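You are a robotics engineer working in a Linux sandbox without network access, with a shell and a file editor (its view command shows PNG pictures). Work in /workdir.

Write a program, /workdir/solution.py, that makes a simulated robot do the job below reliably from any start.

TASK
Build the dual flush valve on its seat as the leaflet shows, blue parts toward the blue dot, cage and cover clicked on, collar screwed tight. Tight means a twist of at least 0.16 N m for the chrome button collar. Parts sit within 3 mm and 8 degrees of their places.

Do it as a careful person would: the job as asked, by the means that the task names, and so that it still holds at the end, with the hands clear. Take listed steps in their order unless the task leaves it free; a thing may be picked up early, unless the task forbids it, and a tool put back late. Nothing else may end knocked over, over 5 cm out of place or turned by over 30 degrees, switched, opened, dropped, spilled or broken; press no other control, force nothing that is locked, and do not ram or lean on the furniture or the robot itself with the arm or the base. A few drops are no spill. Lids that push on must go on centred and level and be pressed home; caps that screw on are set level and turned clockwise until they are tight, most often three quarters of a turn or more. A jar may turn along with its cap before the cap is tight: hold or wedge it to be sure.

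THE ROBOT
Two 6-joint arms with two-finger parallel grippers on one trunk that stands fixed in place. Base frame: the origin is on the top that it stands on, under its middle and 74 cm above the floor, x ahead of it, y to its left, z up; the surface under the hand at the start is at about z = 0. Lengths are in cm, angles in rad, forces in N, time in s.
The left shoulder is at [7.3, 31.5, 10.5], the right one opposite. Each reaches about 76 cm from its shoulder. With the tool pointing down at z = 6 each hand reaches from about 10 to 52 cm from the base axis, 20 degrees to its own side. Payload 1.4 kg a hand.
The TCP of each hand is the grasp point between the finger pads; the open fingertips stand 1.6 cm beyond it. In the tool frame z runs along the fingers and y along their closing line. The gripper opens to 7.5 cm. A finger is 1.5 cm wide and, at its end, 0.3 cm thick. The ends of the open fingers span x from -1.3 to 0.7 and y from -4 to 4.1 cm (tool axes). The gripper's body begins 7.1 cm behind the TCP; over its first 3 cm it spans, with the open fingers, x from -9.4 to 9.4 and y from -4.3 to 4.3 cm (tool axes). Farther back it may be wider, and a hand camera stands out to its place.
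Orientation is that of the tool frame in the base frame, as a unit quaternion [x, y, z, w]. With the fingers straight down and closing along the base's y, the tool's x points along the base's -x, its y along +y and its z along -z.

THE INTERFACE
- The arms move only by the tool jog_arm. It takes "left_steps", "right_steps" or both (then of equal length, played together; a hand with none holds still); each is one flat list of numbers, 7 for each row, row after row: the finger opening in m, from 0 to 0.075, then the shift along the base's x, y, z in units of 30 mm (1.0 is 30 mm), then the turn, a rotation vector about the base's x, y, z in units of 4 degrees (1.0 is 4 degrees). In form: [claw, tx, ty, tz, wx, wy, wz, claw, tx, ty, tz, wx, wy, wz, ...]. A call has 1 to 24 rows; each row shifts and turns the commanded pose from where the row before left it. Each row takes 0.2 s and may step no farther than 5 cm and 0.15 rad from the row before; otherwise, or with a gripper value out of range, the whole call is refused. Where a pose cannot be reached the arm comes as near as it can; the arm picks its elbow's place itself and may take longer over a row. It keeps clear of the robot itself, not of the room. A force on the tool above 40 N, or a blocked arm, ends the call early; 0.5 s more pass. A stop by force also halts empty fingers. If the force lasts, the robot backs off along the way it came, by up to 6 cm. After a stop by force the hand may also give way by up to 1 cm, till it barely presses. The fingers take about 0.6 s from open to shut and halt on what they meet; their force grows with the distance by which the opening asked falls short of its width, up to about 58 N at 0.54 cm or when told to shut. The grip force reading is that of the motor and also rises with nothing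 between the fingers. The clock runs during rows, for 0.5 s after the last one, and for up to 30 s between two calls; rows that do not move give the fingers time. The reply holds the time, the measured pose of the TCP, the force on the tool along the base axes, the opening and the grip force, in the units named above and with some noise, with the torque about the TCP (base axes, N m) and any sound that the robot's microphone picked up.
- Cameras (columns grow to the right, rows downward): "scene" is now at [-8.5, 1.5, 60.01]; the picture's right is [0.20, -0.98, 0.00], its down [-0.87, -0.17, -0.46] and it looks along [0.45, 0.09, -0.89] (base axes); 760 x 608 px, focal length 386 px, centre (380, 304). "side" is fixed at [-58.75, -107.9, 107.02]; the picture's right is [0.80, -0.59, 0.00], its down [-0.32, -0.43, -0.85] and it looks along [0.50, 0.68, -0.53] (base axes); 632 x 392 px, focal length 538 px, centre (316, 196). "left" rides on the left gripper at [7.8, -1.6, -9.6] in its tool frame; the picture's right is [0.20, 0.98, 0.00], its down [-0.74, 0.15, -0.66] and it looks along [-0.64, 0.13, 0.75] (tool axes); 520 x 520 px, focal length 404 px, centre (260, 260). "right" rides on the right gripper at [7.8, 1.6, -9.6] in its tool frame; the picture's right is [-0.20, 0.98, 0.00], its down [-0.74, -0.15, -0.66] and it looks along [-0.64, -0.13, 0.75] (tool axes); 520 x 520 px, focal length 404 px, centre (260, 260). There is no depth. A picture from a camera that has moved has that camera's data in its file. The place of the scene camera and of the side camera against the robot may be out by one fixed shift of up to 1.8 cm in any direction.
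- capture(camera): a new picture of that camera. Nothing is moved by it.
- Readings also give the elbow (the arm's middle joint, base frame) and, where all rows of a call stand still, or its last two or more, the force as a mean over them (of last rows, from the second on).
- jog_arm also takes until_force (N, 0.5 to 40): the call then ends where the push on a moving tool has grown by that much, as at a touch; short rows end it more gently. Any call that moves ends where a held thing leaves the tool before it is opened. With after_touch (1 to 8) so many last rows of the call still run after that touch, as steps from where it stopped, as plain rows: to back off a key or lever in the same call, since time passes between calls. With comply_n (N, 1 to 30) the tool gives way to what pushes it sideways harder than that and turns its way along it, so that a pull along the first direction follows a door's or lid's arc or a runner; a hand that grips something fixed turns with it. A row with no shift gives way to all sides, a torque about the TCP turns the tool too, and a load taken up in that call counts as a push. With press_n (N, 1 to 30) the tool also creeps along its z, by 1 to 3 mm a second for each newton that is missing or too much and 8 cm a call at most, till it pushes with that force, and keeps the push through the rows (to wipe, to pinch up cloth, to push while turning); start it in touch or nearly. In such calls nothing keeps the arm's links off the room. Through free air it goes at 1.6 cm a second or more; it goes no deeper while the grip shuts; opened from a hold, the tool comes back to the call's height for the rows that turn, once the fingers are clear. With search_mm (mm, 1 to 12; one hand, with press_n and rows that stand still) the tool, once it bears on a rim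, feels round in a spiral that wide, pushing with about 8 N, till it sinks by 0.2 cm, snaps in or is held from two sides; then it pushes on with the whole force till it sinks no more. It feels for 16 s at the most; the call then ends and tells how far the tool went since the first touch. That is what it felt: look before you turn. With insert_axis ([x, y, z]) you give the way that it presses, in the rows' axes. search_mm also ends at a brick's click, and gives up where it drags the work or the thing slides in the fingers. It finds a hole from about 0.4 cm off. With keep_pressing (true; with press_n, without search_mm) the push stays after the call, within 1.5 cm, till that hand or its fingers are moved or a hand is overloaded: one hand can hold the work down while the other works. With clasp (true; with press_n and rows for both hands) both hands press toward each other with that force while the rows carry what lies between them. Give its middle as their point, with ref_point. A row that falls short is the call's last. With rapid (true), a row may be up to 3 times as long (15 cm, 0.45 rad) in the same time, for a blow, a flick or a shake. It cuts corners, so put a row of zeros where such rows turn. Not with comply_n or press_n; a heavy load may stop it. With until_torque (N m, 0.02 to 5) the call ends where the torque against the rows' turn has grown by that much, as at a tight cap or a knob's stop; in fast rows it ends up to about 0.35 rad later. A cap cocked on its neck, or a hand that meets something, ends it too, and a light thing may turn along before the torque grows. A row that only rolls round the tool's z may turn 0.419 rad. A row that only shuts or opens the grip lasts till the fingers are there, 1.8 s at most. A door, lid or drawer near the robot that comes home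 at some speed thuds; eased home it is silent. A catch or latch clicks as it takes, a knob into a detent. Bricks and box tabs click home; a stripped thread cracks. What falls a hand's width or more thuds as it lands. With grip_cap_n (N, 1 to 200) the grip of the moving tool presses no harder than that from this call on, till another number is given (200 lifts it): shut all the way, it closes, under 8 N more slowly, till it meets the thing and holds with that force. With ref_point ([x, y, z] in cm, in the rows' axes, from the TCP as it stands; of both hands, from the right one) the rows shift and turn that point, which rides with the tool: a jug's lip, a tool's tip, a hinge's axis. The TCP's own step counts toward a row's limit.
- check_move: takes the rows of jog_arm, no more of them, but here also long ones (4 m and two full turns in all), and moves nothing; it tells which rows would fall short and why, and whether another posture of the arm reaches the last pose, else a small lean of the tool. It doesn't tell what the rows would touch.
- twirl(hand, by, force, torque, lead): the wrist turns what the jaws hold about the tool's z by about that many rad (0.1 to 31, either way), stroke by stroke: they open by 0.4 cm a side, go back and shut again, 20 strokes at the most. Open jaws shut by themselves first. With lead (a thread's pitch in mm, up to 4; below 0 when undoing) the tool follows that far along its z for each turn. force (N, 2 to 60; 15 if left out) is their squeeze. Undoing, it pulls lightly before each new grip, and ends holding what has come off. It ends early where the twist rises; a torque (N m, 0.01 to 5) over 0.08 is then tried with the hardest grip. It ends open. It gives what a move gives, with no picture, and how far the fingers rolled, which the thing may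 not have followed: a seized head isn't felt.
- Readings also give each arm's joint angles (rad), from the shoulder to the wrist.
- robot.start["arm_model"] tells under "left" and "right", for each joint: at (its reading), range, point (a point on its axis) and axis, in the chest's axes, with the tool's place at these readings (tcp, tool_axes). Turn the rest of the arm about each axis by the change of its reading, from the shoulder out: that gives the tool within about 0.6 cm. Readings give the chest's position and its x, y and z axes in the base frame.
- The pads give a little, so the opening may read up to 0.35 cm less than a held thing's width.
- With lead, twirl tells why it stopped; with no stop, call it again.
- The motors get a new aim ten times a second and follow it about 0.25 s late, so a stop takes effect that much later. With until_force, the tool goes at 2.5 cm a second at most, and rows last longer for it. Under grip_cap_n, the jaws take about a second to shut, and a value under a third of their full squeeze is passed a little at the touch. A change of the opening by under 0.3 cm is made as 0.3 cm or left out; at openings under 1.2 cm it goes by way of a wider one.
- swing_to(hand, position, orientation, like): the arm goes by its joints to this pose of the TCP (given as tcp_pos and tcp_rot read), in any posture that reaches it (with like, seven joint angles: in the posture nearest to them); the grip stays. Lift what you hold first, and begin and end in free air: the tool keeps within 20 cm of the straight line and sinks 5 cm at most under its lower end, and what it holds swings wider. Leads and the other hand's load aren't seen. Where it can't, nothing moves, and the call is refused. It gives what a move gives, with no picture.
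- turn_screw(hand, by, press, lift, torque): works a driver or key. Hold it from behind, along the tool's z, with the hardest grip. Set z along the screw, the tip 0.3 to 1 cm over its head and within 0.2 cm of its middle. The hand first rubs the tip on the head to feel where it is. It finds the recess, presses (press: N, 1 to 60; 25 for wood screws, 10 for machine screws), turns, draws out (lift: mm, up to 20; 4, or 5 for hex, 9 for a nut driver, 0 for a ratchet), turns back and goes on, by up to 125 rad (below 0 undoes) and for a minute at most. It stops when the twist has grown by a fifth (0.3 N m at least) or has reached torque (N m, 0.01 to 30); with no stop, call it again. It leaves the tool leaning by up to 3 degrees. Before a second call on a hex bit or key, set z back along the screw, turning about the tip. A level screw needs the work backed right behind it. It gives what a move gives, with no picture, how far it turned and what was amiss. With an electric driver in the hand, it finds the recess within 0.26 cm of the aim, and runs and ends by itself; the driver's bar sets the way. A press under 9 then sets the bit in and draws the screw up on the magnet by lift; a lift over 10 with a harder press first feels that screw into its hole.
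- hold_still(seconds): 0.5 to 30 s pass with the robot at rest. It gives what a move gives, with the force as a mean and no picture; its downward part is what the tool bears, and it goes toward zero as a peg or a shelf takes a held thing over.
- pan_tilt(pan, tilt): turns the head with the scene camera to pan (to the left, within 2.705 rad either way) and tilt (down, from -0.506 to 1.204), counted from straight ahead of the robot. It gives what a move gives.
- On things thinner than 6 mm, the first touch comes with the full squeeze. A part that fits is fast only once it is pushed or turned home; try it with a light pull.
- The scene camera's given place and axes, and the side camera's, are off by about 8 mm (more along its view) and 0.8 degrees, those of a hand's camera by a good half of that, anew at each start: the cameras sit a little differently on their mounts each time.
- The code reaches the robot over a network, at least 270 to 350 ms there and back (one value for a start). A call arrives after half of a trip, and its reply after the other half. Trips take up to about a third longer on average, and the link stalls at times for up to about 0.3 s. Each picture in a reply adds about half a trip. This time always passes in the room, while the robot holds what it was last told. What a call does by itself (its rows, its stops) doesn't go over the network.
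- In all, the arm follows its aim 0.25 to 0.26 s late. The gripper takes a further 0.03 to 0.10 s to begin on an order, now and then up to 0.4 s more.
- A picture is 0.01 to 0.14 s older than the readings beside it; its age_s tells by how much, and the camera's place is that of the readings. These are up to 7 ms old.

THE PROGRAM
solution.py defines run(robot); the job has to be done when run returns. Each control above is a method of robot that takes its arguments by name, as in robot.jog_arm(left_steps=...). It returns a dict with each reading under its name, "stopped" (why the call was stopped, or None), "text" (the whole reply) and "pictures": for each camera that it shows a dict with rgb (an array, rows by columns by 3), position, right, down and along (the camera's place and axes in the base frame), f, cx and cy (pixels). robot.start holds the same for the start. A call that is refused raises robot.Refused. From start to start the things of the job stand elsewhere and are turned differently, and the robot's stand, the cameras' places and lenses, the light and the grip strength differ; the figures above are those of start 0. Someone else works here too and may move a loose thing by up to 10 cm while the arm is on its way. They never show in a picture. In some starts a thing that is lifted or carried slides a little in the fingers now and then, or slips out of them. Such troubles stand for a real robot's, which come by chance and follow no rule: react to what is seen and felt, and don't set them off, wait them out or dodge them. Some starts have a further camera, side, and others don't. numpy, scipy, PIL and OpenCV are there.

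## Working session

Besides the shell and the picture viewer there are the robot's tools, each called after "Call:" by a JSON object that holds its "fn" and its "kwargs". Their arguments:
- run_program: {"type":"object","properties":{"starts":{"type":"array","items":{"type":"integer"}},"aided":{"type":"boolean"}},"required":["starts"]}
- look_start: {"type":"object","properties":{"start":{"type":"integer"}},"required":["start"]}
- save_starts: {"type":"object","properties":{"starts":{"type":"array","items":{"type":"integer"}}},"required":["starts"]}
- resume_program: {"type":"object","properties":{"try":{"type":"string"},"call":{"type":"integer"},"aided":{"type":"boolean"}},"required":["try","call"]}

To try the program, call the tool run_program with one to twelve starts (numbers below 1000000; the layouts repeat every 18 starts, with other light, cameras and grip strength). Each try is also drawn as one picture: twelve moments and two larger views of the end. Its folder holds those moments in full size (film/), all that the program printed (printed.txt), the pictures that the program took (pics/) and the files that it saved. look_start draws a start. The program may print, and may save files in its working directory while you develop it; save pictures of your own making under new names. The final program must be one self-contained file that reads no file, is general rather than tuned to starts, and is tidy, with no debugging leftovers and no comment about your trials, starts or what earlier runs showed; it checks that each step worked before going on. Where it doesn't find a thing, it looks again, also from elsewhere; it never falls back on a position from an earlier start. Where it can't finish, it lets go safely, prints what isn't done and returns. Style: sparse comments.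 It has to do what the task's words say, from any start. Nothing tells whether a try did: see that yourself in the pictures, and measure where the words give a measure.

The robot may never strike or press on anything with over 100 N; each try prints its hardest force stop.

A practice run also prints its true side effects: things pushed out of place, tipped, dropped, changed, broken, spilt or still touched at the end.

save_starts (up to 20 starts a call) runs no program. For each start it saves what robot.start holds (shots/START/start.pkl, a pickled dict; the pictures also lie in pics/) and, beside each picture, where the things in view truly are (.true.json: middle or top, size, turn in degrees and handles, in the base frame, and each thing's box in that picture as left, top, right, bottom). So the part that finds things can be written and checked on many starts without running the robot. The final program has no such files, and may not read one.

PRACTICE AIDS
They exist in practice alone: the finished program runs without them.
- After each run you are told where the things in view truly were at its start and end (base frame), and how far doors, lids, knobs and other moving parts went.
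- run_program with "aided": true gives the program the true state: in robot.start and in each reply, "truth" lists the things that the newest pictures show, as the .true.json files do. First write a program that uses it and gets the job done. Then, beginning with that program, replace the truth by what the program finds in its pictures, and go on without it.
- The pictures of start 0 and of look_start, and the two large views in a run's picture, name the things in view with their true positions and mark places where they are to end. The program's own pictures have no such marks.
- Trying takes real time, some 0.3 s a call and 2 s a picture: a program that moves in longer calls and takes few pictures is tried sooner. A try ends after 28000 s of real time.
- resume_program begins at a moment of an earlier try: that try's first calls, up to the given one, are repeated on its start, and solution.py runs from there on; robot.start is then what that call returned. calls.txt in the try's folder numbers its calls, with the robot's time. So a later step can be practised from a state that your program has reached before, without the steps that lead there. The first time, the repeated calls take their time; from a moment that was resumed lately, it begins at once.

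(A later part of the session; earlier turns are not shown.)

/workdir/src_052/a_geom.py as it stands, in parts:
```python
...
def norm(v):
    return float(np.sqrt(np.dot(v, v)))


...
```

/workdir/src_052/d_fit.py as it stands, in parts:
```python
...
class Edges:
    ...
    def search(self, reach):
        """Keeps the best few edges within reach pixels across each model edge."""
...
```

View /workdir/v/b.jpg

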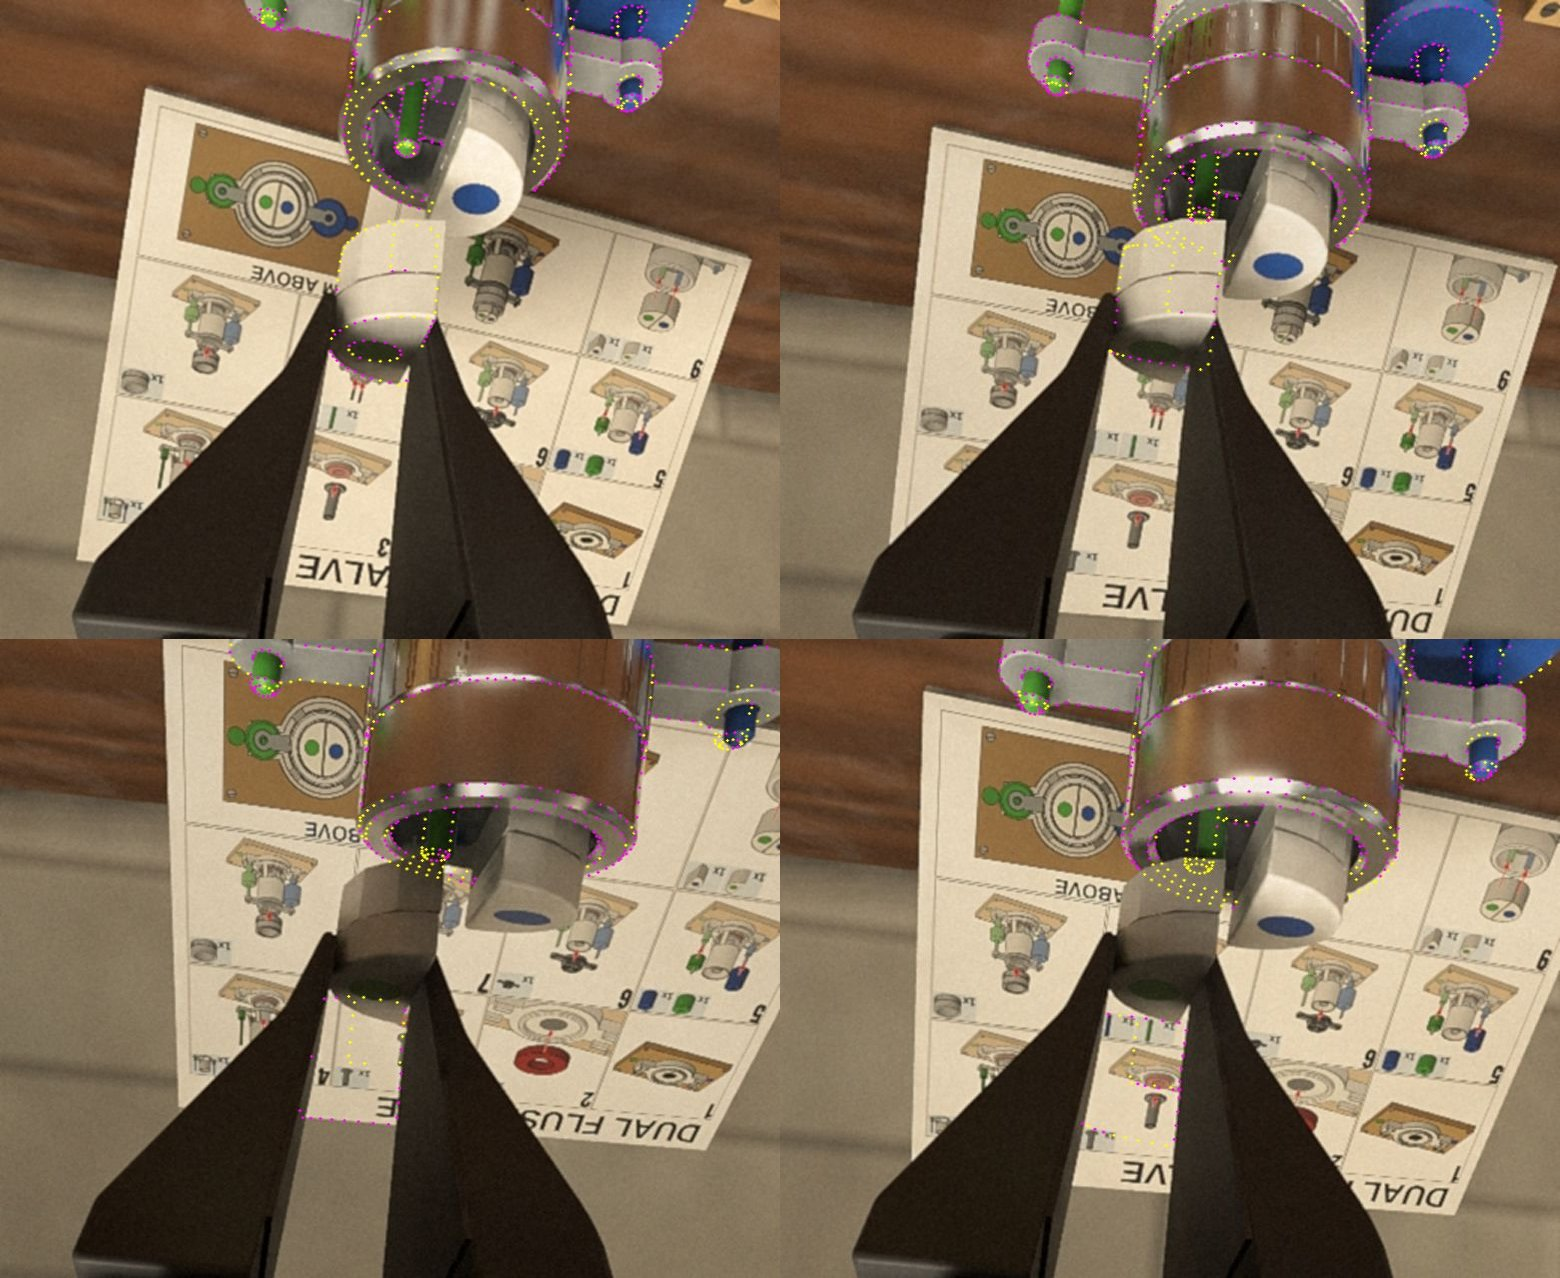

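View /workdir/v/a.jpg

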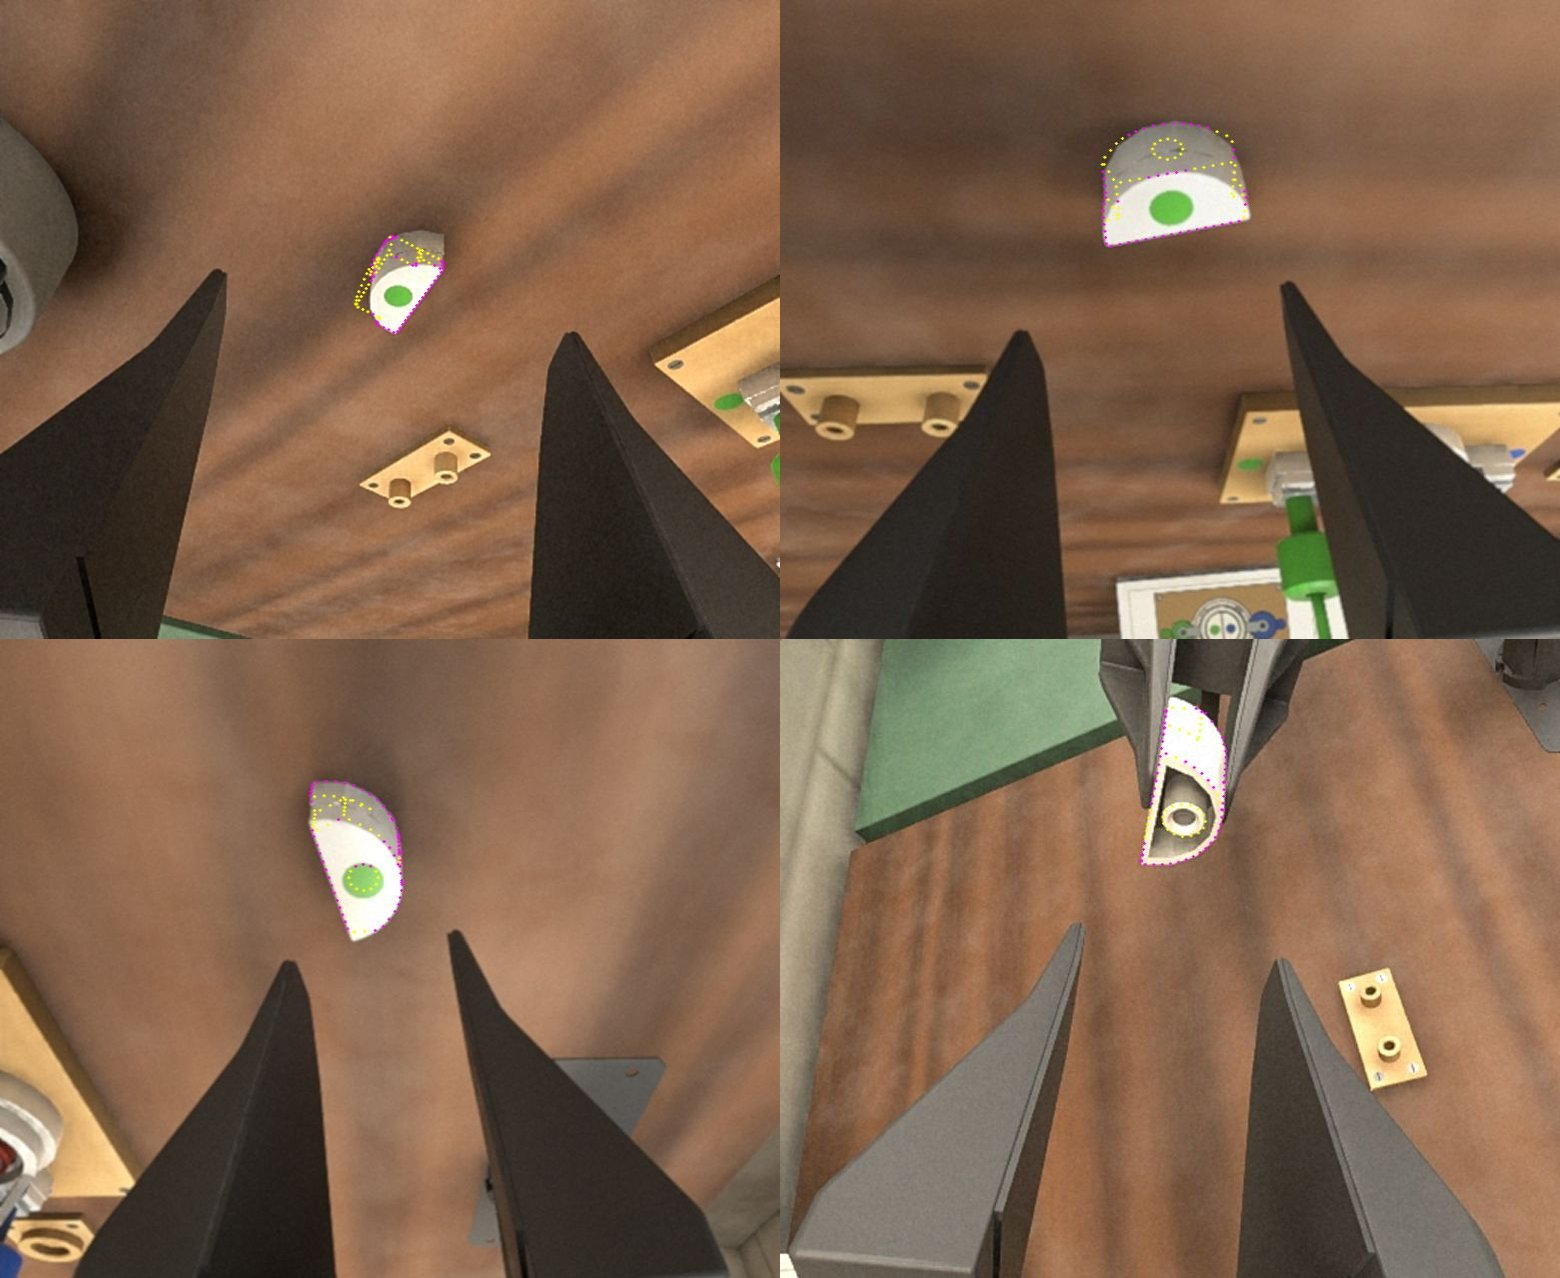

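```bash
cd /workdir; grep -h "SLIP" runs/04[3-6]*/log.txt runs/05*/log.txt | python3 -c "
import sys,re,numpy as np
for l in sys.stdin:
    m=re.search(r'SLIP (.*?) ([-\d.]+) -> ([-\d.]+) \[(.*?)mm (.*?)deg',l)
    d=np.array(m[4].split(),float); r=np.array(m[5].split(),float)
    if np.linalg.norm(d)>4.5 or np.linalg.norm(r)>9: print(l.strip())
" | cut -c1-110 | head -70; sed -n 75,125p dev/debug.py
```

```text
[150] SLIP cage 0.19 -> 0.19 [0.5 4.0 2.7mm -0.5 0.1 -3.3deg]
[307] SLIP blue push rod 0.34 -> 0.36 [6.6 -0.5 15.8mm 0.1 -0.1 -0.1deg]
[471] SLIP blue button 0.31 -> 0.32 [-4.1 -0.1 7.5mm 0.7 -0.3 0.1deg]
[94] SLIP lift tube 0.47 -> 0.52 [6.9 -0.5 -1.6mm 0.4 5.9 -0.1deg]
[468] SLIP blue button 0.10 -> 0.15 [7.1 -1.0 -5.7mm 1.9 17.9 -0.4deg]
[471] SLIP blue button 0.23 -> 0.33 [3.6 -0.2 -1.2mm 1.4 18.4 -0.8deg]
[338] SLIP blue float 0.29 -> 0.32 [2.8 -0.3 -4.2mm 0.8 7.8 -0.3deg]
[666] SLIP blue float 0.27 -> 0.30 [4.3 -0.3 -2.5mm 0.3 7.4 -0.3deg]
[856] SLIP blue float 0.15 -> 0.22 [6.1 2.8 2.6mm -1.7 -1.5 0.8deg]
[991] SLIP blue float 0.30 -> 0.32 [4.2 -0.1 -2.3mm 0.1 6.7 -0.1deg]
[1100] SLIP blue float 0.26 -> 0.30 [4.7 -0.1 -3.0mm 0.1 8.5 -0.0deg]
[444] SLIP blue button 0.46 -> 0.48 [-2.3 -0.3 3.9mm 0.3 0.7 0.3deg]
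[364] SLIP green push rod 0.43 -> 0.47 [-3.0 -0.3 4.8mm -0.7 -0.8 0.4deg]
[346] SLIP blue push rod 0.46 -> 0.48 [-4.7 -1.4 7.7mm -0.2 0.8 0.3deg]
[350] SLIP blue push rod 0.44 -> 0.47 [5.1 1.2 -7.8mm 0.8 -1.2 -0.2deg]
[274] SLIP cage 0.16 -> 0.19 [9.7 -1.4 13.0mm -0.6 -0.9 -0.8deg]
[320] SLIP cage 0.18 -> 0.50 [-20.6 1.2 13.3mm -2.7 -17.6 -2.6deg]
[340] SLIP green push rod 0.39 -> 0.45 [-2.7 2.2 13.2mm -0.1 -2.2 -0.1deg]
[344] SLIP green push rod 0.38 -> 0.50 [4.7 -2.1 -11.5mm -0.0 3.4 0.1deg]
[445] SLIP blue button 0.25 -> 0.47 [8.7 -0.4 -4.3mm -1.3 14.4 -0.1deg]
[457] SLIP blue button 0.28 -> 0.44 [8.1 -0.5 -6.1mm -0.7 10.7 1.3deg]
[459] SLIP blue button 0.28 -> 0.29 [-12.4 1.5 19.0mm 0.5 -5.1 0.2deg]
[336] SLIP collar 0.40 -> 0.46 [5.2 0.1 14.0mm -0.1 -0.5 0.1deg]
[251] SLIP blue float 0.21 -> 0.44 [3.9 -0.1 9.6mm -0.0 -0.9 0.0deg]
[455] SLIP blue button 0.22 -> 0.24 [-1.4 2.1 12.7mm -2.3 23.5 1.4deg]
[184] SLIP cage 0.18 -> 0.23 [-3.4 1.0 11.8mm -3.3 -0.2 2.0deg]
[503] SLIP green button 0.23 -> 0.28 [5.7 0.0 -8.9mm -0.7 21.4 -0.5deg]
[505] SLIP green button 0.11 -> 0.20 [-6.6 -0.6 -8.8mm 0.1 -7.5 -1.2deg]
[507] SLIP green button 0.10 -> 0.53 [-11.2 -3.2 -10.3mm 0.0 -6.7 -0.7deg]
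[511] SLIP green button 0.43 -> 0.46 [-2.5 1.5 2.4mm -0.4 10.9 -0.1deg]
[520] SLIP green button 0.02 -> 0.07 [10.1 3.8 15.9mm 0.1 -12.0 0.5deg]
[127] SLIP cage 0.14 -> 0.44 [1.7 0.9 27.1mm 0.7 -3.7 3.2deg]
[551] SLIP blue button 0.30 -> 0.30 [-1.8 -0.3 4.5mm -1.8 0.2 -1.7deg]
[160] SLIP cage 0.21 -> 0.45 [5.8 0.2 18.3mm -0.5 -0.3 -1.3deg]
            raise SystemExit
    elif tag == "plan":
        G = k["G"]
        say(tag, name, arm.name, "cost %.1f+%.1f" % k["cost"], "tilt %.0f" % (np.arctan2(-G[2, 0], -G[2, 2]) / DEG), "tcp z %.2f" % G[2, 3], "at", part.T[:3, 3],
            k.get("release", ""), [(T[:2, 3].round(), round(T[2, 2], 1)) for T in k.get("chain", [])])
    elif tag == "inspect":
        b = Body(part.shape, k["T"])
        e = Edges(k["view"], b, k["bodies"] + [b])
        if len(e.local) > 3:
            e.search(2)
        say(tag, name, "score %.2f" % k["score"], "edges %.2f %.0f" % (e.support() if len(e.local) > 3 else (0, 0)), "moved", six(gap(k.get("was", part.T), part.spun_like(k["T"], part.T))), "z %.2f" % k["T"][2, 3])
        save("inspect " + name, [k["view"]], [e])
    elif tag in ("held", "placed"):
        sup = lambda f: " ".join("%.2f/%.0f" % e.support() for e in k["edges"] if f(e) and len(e.local) > 3)
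        say(tag, name, "own", sup(lambda e: e.body is part), "base", sup(lambda e: e.body is part.base), *(("grip", six(k["moved"]), "local", six(k["local"])) if tag == "held" else ()))
        save(tag + " " + name, k["views"], k["edges"])
    elif tag == "stray":
        found = sorted(k["found"], key=lambda m: -m[0])
        if found:
            b = Body(part.shape, found[0][1])
            edges = [Edges(v, b, k["bodies"] + [b]) for v in k["views"]]
            for e in edges:
                if len(e.local) > 3:
                    e.search(2)
            save("stray " + name, k["views"], edges)
        say(tag, name, [("%.2f" % s, move(T, part.shape.middle).round(1).tolist(), round(lean_of(T) / DEG)) for s, T in found[:3]])
    elif tag == "slips":
        if k["best"] > k["first"] * 1.03 or k["best"] < 0.3:
            say("SLIP", name, "%.2f -> %.2f" % (k["first"], k["best"]), six(k["moved"]))
    elif tag == "valve view":
        if len(k["scores"]) > 1:
            say("VIEW", k["scores"], six(k["moved"]))
    elif tag == "trouble":
        say("TROUBLE", k["what"] if isinstance(k["what"], Trouble) else "\n".join(l for l in traceback.format_exc().splitlines() if not l.strip().startswith(("~", "^")))[-900:])
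    elif tag in ("hover", "result"):
        say("  " + tag, name, six(k["off"]))
    elif arm is not None:
        say("  " + tag, {a: b for a, b in k.items() if a not in ("arm", "miss", "part")}, six(k["miss"]) if "miss" in k else "", "F", arm.force, "M", arm.torque, "w", arm.width)
    else:
        say(tag, k)


class Spy:
    def __init__(self, robot):
        self.inner, self.start, self.Refused = robot, robot.start, robot.Refused

    def __getattr__(self, name):
        def call(**k):
            reply = getattr(self.inner, name)(**k)
            DEV["calls"] += 1
            if name == "jog_arm":
```

```bash
cd /workdir && wc -l src/*.py && cat src/i_look.py
```

```text
   115 src/a_geom.py
   158 src/b_shape.py
   225 src/c_parts.py
   237 src/d_fit.py
   118 src/e_kin.py
   289 src/f_find.py
   227 src/g_arm.py
   150 src/h_world.py
   342 src/i_look.py
   270 src/j_plan.py
   440 src/k_job.py
  2571 total
# ---------------------------------------------------------------- looking

IN_HAND = spread((0.4, 0.15, 0.4), (1.5, 6, 1.5))
SLIPS = [pose(ry(swivel * DEG), (x, 0, z + 1)) @ shift(z=-1) for z in (0, 0.8, 1.6, -0.8) for x in (0, 0.7, -0.7) for swivel in (0, 15, -15)]

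LEANS = [pose(rot(np.array([x, y, 0]) * DEG)) for x, y in ((0, 0), (18, 0), (-18, 0), (0, 14), (0, -14))]


class Lookout(World):
    """Finds things with the head's camera and measures them with the hands' cameras."""

    def __init__(self, robot):
        self.leaflet = Thing("leaflet", leaflet_shape(), WHITE, 1)
        self.seat = Thing("seat", seat_shape(), WOOD, 1)
        self.stand = Thing("rod stand", stand_shape(), WOOD, 2)
        self.parts = valve_parts(self.seat)
        self.rods = [part for part in self.parts if part.name.endswith("rod")]
        self.loose = [self.stand, Thing("nest", nest_shape(), WOOD, 4)] + self.parts
        super().__init__(robot, [self.leaflet, self.seat] + self.loose)
        self.head_error, self.sights = None, []

    def built(self, *but):
        return [self.seat] + [part for part in self.parts if part.fitted and not part.twin and part not in but]

    def head_view(self, pan):
        self.robot.pan_tilt(pan=float(pan), tilt=1.03)
        view = View(self.robot.capture(camera="scene")["pictures"]["scene"])
        view.balls = np.vstack([POST[:-5]] + [np.vstack([robot_balls(a, a.q), base_balls(a.side)]) for a in self.arms])
        view.balls[:, 3] += 0.8
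        if self.head_error is not None:
            given, bodies = view.T, self.standing()
            tie = Tie(view, spread(1.2, 0.8))
            view.T = nudge(given, self.head_error)
            turn_view(view, self.seat, bodies, 18)
            share, amount = fit([(view, self.seat)], bodies, [view], [tie], (4, 3, 2))[0][0].support()
            if share > 0.4 and amount > 30:
                self.head_error = gap(given, view.T)
            view.T = nudge(given, self.head_error)
        return view

    def hand_view(self, arm):
        view, other = arm.picture(), self.other(arm)
        view.balls = np.vstack([robot_balls(other, other.q)[:-16], POST, base_balls(-1), base_balls(1)])
        view.screens.append((other.fingers().shape, inv(view.T) @ other.T))
        return view

    def viewpoints(self, arm, point, distances, tilts, above=80):
        """Joint angles and camera poses that show point above the fingers, with room to spare."""
        radial = np.arctan2(point[1] + 30 * arm.side, point[0] - 6)
        d, heading, tilt = (g.ravel() for g in np.meshgrid(distances, np.arange(-105, 106, 15) * DEG, np.array(tilts) * DEG))
        T = tool_pose((0, 0, 0), radial + heading, tilt)
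        in_tool = move(arm.mount, np.outer(d, unit([0, -above, 404])))
        T[:, :3, 3] = point - (T[:, :3, :3] @ in_tool[..., None])[..., 0]
        q = inverse(arm.side, T)
        k = np.flatnonzero((margin(q) > 0.15) & (T[:, 2, 3] > 10.5))
        k = k[self.room(arm, q[k], 7.5) > 1.5] if len(k) else k
        return q[k], T[k] @ arm.mount

    def close_view(self, spot):
        """A hand's picture of a spot on the table, or None if neither hand gets there."""
        for arm in self.arms[::1 if spot[1] > 0 else -1]:
            q, _ = self.viewpoints(arm, spot, (26, 32), (-20, -10, 0, 10, 20))
            for goal in q[np.argsort(np.abs(q[:, 4:] - (PI / 2, 0)).sum(1))[:2]]:
                with suppress(Trouble):
                    self.go(arm, goal)
                    return self.hand_view(arm)
        return None

    def views_around(self, near):
        """Ever more thorough looks over the table: from the head with the arms out of the way, and from the hands."""
        ahead = np.arctan2(near[1], near[0] + 14)
        behind_arms = sorted([(13, 49, 0), (13, -49, 0)], key=lambda p: norm(p - near))
        anywhere = sorted([(x, y, 0) for x in (10, 27, 44) for y in range(-60, 61, 20)], key=lambda p: norm(p - near))
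        for heading, pans, spots in ((100, (ahead, ahead + 0.6, ahead - 0.6), [near * [1, 1, 0]] + behind_arms),
                                     (140, (0.6, -0.6), []), (20, (0.9, -0.9), anywhere)):
            for arm in self.arms:
                self.park(arm, heading)
            for pan in pans:
                yield self.head_view(pan)
            yield from filter(None, (self.close_view(np.array(spot, float)) for spot in spots))

    def candidates(self, view, thing, bodies, near=None):
        found = find(view, thing, bodies, near)
        if thing in self.rods and self.stand.T is not None:
            found = [(score, T) for score, T in found if T[2, 2] < 0.5 or not self.at_stand(T)]
            for T in self.stand.T @ shift([-2.1, 2.1], 0, 0.6):
                give = spread((0.1, 0.1, 0.03), (2, 2, 1))
                found.append(track([view], thing.shape, T, bodies, give, 3) if view.arm else streak(view, thing, T))
        return sorted(found, key=lambda m: -m[0])

    def at_stand(self, T):
        return self.stand.T is not None and (np.abs(move(inv(self.stand.T), T[:3, 3])[:2]) < (4.2, 2.2)).all()

    def search(self, things, near, looks=40, sure=0.55, patience=6):
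        """Looks for things whose places are not known; a poor match will do only after patience many looks."""
        found, scores = [], {}
        for count, view in enumerate(self.views_around(near), 1):
            for thing in things:
                if scores.get(thing, 0) < sure:
                    bodies = [t for t in self.standing(thing) if scores.get(t, 1) > 0.42]
                    found += [(score, thing, T) for score, T in self.candidates(view, thing, bodies)
                              if score > 0.25 and self.may_lie(thing, move(T, thing.shape.middle), things)]
                    scores = self.assign(things, found)
            worst = min(scores.get(thing, 0) for thing in things)
            note("search", low={t.name: round(float(scores.get(t, 0)), 2) for t in things if scores.get(t, 0) < sure})
            if worst > (sure if count < 3 else 0.42 if count < patience else 0.3) or count >= looks:
                break

    def may_lie(self, thing, spot, sought):
        """Whether spot is on this table, is taken neither by an arm's foot nor by another part, and has not been tried in vain."""
        others = [part for part in self.standing(*sought) if part in self.parts and not part.fitted]
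        return (sum(norm(spot - p) < max(2, 0.7 * thing.shape.radius) for p in thing.not_at) < 2
                and (thing is self.seat or abs(spot[1] - self.seat.T[1, 3]) < 64)
                and (abs(spot[0] - 6) > 4.5 or abs(abs(spot[1]) - 30) > 11)
                and all(norm(spot - part.middle()) > 0.5 * (part.shape.radius + thing.shape.radius) for part in others))

    def assign(self, things, found):
        """Gives each thing its best place that no better match has taken."""
        scores = {}
        for thing in things:
            thing.T = None
        for score, thing, T in sorted(found, key=lambda m: -m[0]):
            middle = move(T, thing.shape.middle)
            rivals = [t for t in scores if not (self.stand in (t, thing) and {t, thing} & set(self.rods))]
            if thing.T is None and all(norm(middle - t.middle()) > 0.5 * (t.shape.radius + thing.shape.radius) for t in rivals):
                thing.T, thing.doubt, scores[thing] = T, 0.5, score
        return scores

    def survey(self):
        view = View(self.robot.start["pictures"]["scene"])
        self.leaflet.T, self.leaflet.doubt = find_leaflet(view, self.leaflet, [])[1], 1.5
        ahead = self.leaflet.T[:3, 3] - [28, 0, 0]
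        self.search([self.seat], ahead, sure=0.45)
        if self.seat.T is None:
            raise Trouble("the seat was not found")
        self.calibrate()
        self.seat.doubt, self.head_error = 0.0, np.zeros(6)
        for arm in self.arms:
            self.park(arm)
        score, T = find_leaflet(self.head_view(np.arctan2(ahead[1], 70)), self.leaflet, [self.seat])
        if score > 0.4:
            self.leaflet.T, self.leaflet.doubt = T, 0.7
        self.search(self.loose, self.seat.T[:3, 3], looks=10)
        self.robot.pan_tilt(pan=float(np.arctan2(self.seat.T[1, 3], self.seat.T[0, 3] + 14)), tilt=1.03)
        return True

    def calibrate(self):
        """Finds where the hands' cameras sit, the joints' zero errors and the seat's place, from pictures of the seat."""
        shots, mounts = [], {}
        for arm in self.arms:
            arm.jaws(7.5)
            q, _ = self.viewpoints(arm, self.seat.T[:3, 3] + UP, (23, 28, 34), (-10, 0, 10, 20, 30))
            chosen = [q[np.abs(q - np.median(q, 0)).sum(1).argmin()]]
            for _ in range(4):
                chosen.append(q[np.linalg.norm((q[:, None] - chosen) * [2, 1.5, 1.5, 1, 1.5, 0.7], axis=2).min(1).argmax()])
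            views = []
            for goal in sorted(chosen, key=lambda c: c[0]):
                self.go(arm, goal)
                views.append(self.hand_view(arm))
            mounts[arm] = mount_from_fingers(views, arm.fingers().shape, arm.given_mount)
            shots += views
            self.park(arm)

        def model(x):
            for arm, own in zip(self.arms, x[3:].reshape(2, -1) * doubts):
                arm.zero_error, arm.mount = own[:6] + 1.7 * (1 - GEARING), pose(rot(own[6:9])) @ mounts[arm]
                foot = shift(6, -30 * arm.side)
                arm.footing = foot @ pose(rot([*own[9:11], 0]), own[11:]) @ inv(foot)
            self.seat.T = pose(rz(x[2]), (x[0], x[1], 0))
            for view in shots:
                view.T = view.arm.true_pose(view.joints) @ view.arm.mount

        def misfit(x):
            model(x)
            misses = [gap(self.seat.T, view.T @ seen) / spread(0.08, 0.2) for view, seen in sightings]
            return np.concatenate(misses + [x[3:]])

        doubts = np.r_[0.025, 0.02, 0.025, 0.04, 0.03, 0.06, 0.007, 0.007, 0.007, 0.015, 0.015, 0.4, 0.4, 0.3]
        x = np.r_[self.seat.T[:2, 3], yaw_of(self.seat.T), 0 * doubts, 0 * doubts]
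        for rough in (True, False):
            model(x)
            sightings = []
            for view in shots:
                view.screens[0] = (view.screens[0][0], inv(view.arm.mount))
                guesses = [self.seat.T] + [T for _, T in find(view, self.seat, [], self.seat.T[:3, 3])[:rough]]
                best = 0.4, None
                for T in guesses:
                    body = Body(self.seat.shape, T)
                    shift_body(view, body, [body], 40 if rough else 12)
                    edges, _ = fit([(view, body)], [body], [body], [Tie(body, spread(2, 4))], (14, 10, 6, 4, 2.5)[2 - 2 * rough:])
                    best = max(best, (edges[0].support()[0], body.T), key=lambda b: b[0])
                if best[1] is not None:
                    sightings.append((view, inv(view.T) @ best[1]))
            if any(sum(view.arm is arm for view, _ in sightings) < 2 for arm in self.arms):
                raise Trouble("the hands' cameras did not make out the seat")
            x = least_squares(misfit, x, loss="soft_l1", f_scale=2.0, x_scale=np.r_[1, 1, 0.02, np.ones(len(x) - 3)]).x
        model(x)
        for arm in self.arms:
            arm.target = arm.q
            if np.median([norm(gap(self.seat.T, view.T @ seen)[:3]) for view, seen in sightings if view.arm is arm]) > 0.3:
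                raise Trouble(f"the {arm.name} hand's pictures of the seat do not agree")
        note("calibrated", doubts=doubts, x=x, misfit=misfit(x), shots=shots, sightings=sightings)

    def inspect(self, view, part):
        """Measures a loose part in a hand's picture; it loses its place if it is not to be seen."""
        near = part.middle()
        if self.at_stand(part.T):
            score, T = track([view], self.stand.shape, self.stand.T, self.standing(self.stand), spread((1, 1, 0.4), (1, 1, 4)), 30)
            if score > 0.3:
                for thing in self.standing(self.stand):
                    if self.at_stand(thing.T):
                        thing.T, thing.doubt = T @ inv(self.stand.T) @ thing.T, 0.1
                self.stand.T, self.stand.doubt = T, 0.05
        bodies = self.standing(part)
        found = self.candidates(view, part, bodies, near)

        def same_way(T):
            return part.spun_like(T, part.T)[:3, 2] @ part.T[:3, 2] > -0.5

        if not found or found[0][0] < 0.55 or not same_way(found[0][1]):
            rolls = (0, -12, 12, -24, 24) if part.turns and abs(part.T[2, 2]) < 0.5 else (0,)
            for T in [part.T] + [T for score, T in found[:1] if score > 0.15 and len(rolls) > 1]:
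                found += [track([view], part.shape, T @ pose(rz(roll * DEG)), bodies, spread((0.6, 0.6, 0.4), 4), 25) for roll in rolls]
        score, T = max(found, key=lambda m: m[0] * (1 + 0.1 * same_way(m[1])))
        note("inspect", part=part, score=score, T=T, view=view, bodies=bodies)
        expected = part.misses_by(T, part.spun_like(part.T, T)) < 0.8
        if score < (0.16 if part in self.rods and self.at_stand(T) else 0.21 if expected else 0.33):
            part.miss()
            raise Trouble(f"the {part.name} is not where it was seen")
        part.T, part.doubt = part.spun_like(T, part.T), 0.1

    def watch(self, worker, point, sweep, unlike=()):
        """Brings the other arm's camera to look at point from the side, clear of the worker's joint angles sweep."""
        arm = self.other(worker)
        q, cameras = self.viewpoints(arm, point, (22, 25, 28, 32, 37), (5, 15, 25, 35), above=50)
        taken = robot_balls(worker, sweep).reshape(-1, 4)
        sights = unit(point - cameras[:, :3, 3])
        own = unit(point - (worker.T @ worker.mount)[:3, 3])
        cost = (3 * (sights @ own) ** 2 + 4 * (sights[:, 2] + 0.45) ** 2 + 0.3 * np.abs(q - arm.target).max(1)
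                + np.linalg.norm(point - cameras[:, :3, 3], axis=1) / 12)
        cost += sum(1.5 * np.exp(10 * (sights @ sight - 1)) for sight in unlike)
        for k in np.argsort(cost)[:120]:
            line = beads(cameras[k, :3, 3], point - 3 * sights[k], 1.0, 12)
            if ball_gaps(robot_balls(arm, q[k], 7.5), taken) > 4.5 and ball_gaps(line, robot_balls(worker, worker.q)[:-16]) > 0.5:
                way = self.route(arm, q[k])
                if way is not None:
                    arm.swing(way)
                    return [arm]
        if ball_gaps(robot_balls(arm, arm.q), taken) < 4.5:
            self.park(arm)
        return []

    def surround(self, point):
        """Brings both hands' cameras to look at point, from other sides than before; gives the arms that got there."""
        for arm in self.arms:
            self.park(arm)
            arm.jaws(7.5)
        arms = [arm for worker in self.arms for arm in self.watch(worker, point, worker.q[None], self.sights[-6:])]
        if not arms:
            raise Trouble("no hand gets a view of the valve")
        self.sights += [unit(point - (arm.T @ arm.mount)[:3, 3]) for arm in arms]
        return arms

    def valve_views(self, arms, part):
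        """New pictures, with the cameras' poses fitted to what is built of the valve."""
        views = [self.hand_view(arm) for arm in arms]
        built, bodies = self.built(part), self.standing(part) + [part] * (part.T is not None)
        ties = [Tie(view, spread(0.3, 0.4)) for view in views]
        for view, tie in zip(views, ties):
            given, found = view.T, []
            for landmark in [None, part.base, self.seat, built[-1]]:
                view.T = given
                if landmark:
                    believed, seen = outline_shift(view, landmark, bodies, 35)
                    view.T = pose(p=(believed - seen) * norm(landmark.middle() - given[:3, 3])) @ given
                found.append((support_of(fit([(view, thing) for thing in built], bodies, [view], [tie], (8, 4))[0]), view.T))
                if found[-1][0] > 0.4:
                    break
            view.T = max(found, key=lambda m: m[0] + 0.08 * (m is found[0]))[1]
            note("valve view", scores=[round(m[0], 2) for m in found], moved=gap(given, view.T))
        return views, ties, built, bodies

    def fit_held(self, arm, views, slips=SLIPS):
        """Finds how the arm holds its part, which may have slid or swivelled in the fingers."""
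        part, tool, found = arm.held, views[0].T @ inv(arm.mount), []
        for slip in slips:
            grip = slip @ arm.grip
            score, T = track(views, part.shape, tool @ grip, self.standing(), IN_HAND, 16, inv(grip))
            surprise = norm(gap(arm.grip @ shift(*part.shape.middle), inv(tool) @ T @ shift(*part.shape.middle)) / spread(0.6, 10))
            found.append((score - (0.03 + 0.06 * score) * min(surprise, 1.5), T))
            if found[0][0] > min(0.95 * arm.match, 0.62):
                break
        score, part.T = max(found, key=lambda m: m[0])
        note("slips", part=part, first=found[0][0], best=score, moved=gap(arm.grip, inv(tool) @ part.T))
        if score < 0.17:
            raise Trouble(f"the {part.name} is not to be seen in the fingers")
        arm.grip, arm.match = inv(tool) @ part.T, score

    def sight_held(self, arm, watchers, slips=SLIPS):
        """Measures the held part against the valve; gives the shift from the valve's frame to the frame the arm moves in."""
        part = arm.held
        part.T = arm.T @ arm.grip
        views, ties, built, bodies = self.valve_views([arm] + watchers, part)
        self.fit_held(arm, views, slips)
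        ties.append(Tie(part, IN_HAND, base=views[0], handle=inv(arm.grip)))
        edges, _ = fit([(view, thing) for view in views for thing in built + [part]], bodies, views + [part], ties, (5, 3, 2))
        tool = views[0].T @ inv(arm.mount)
        note("held", part=part, edges=edges, views=views, moved=gap(arm.grip, inv(tool) @ part.T), local=gap(tool, arm.T))
        arm.grip = inv(tool) @ part.T
        return arm.T @ inv(tool)

    def sight_placed(self, arms, part):
        """Measures where a part that was let go sits on the valve; gives how well it shows there, and the frames' shift."""
        views, ties, built, bodies = self.valve_views(arms, part)
        home, found = part.spun_like(part.home(), part.T), []
        for T in [part.T] + [home @ shift(z=height) @ lean for height in np.arange(0, part.entry + 0.7, 0.6) for lean in LEANS]:
            part.T = T
            edges, _ = fit([(view, part) for view in views], bodies, [part], [Tie(part, spread(0.3, 6))], (12, 8, 5, 3)[not found:])
            found.append((support_of(edges), part.T))
            if found[0][0] > 0.45:
                break
        part.T = max(found, key=lambda m: m[0] + 0.04 * (m is found[0]))[1]
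        ties.append(Tie(part, spread(0.3, 3)))
        edges, _ = fit([(view, thing) for view in views for thing in built + [part]], bodies, views + [part], ties, (4, 3, 2))
        note("placed", part=part, edges=edges, views=views, found=found)
        return support_of([e for e in edges if e.body is part]), arms[0].T @ arms[0].mount @ inv(views[0].T)

    def sight_stray(self, arms, part):
        """Looks for a part anywhere on or beside the valve; gives its likeliest pose, after its score."""
        starts = [part.home() @ shift(z=height) for height in np.arange(0, part.clear + 0.7, 0.8)] + [part.T] * (part.T is not None)
        views, _, _, _ = self.valve_views(arms, part)
        bodies, found = self.standing(part), []
        for T in starts + stray_poses(views, part, bodies, self.seat.T[:3, 3]):
            body = Body(part.shape, T)
            tie = Tie(body, spread(0.7, 12), handle=shift(*part.shape.middle))
            edges, _ = fit([(view, body) for view in views], bodies + [body], [body], [tie], (14, 9, 5, 3, 2))
            in_sight = sum(colour_support(view, body, bodies)[1] for view in views)
            borne = self.gaps(np.c_[move(body.T, part.shape.points), np.full(len(part.shape.points), 0.5)], [part]) < 0
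            if borne and self.may_lie(part, body.middle(), [part]):
                found.append((score_of(edges, bodies) * min(in_sight / 0.4, 1), body.T))
        note("stray", part=part, found=found, views=views, bodies=bodies)
        return max(found, key=lambda m: m[0], default=(0.0, None))
```

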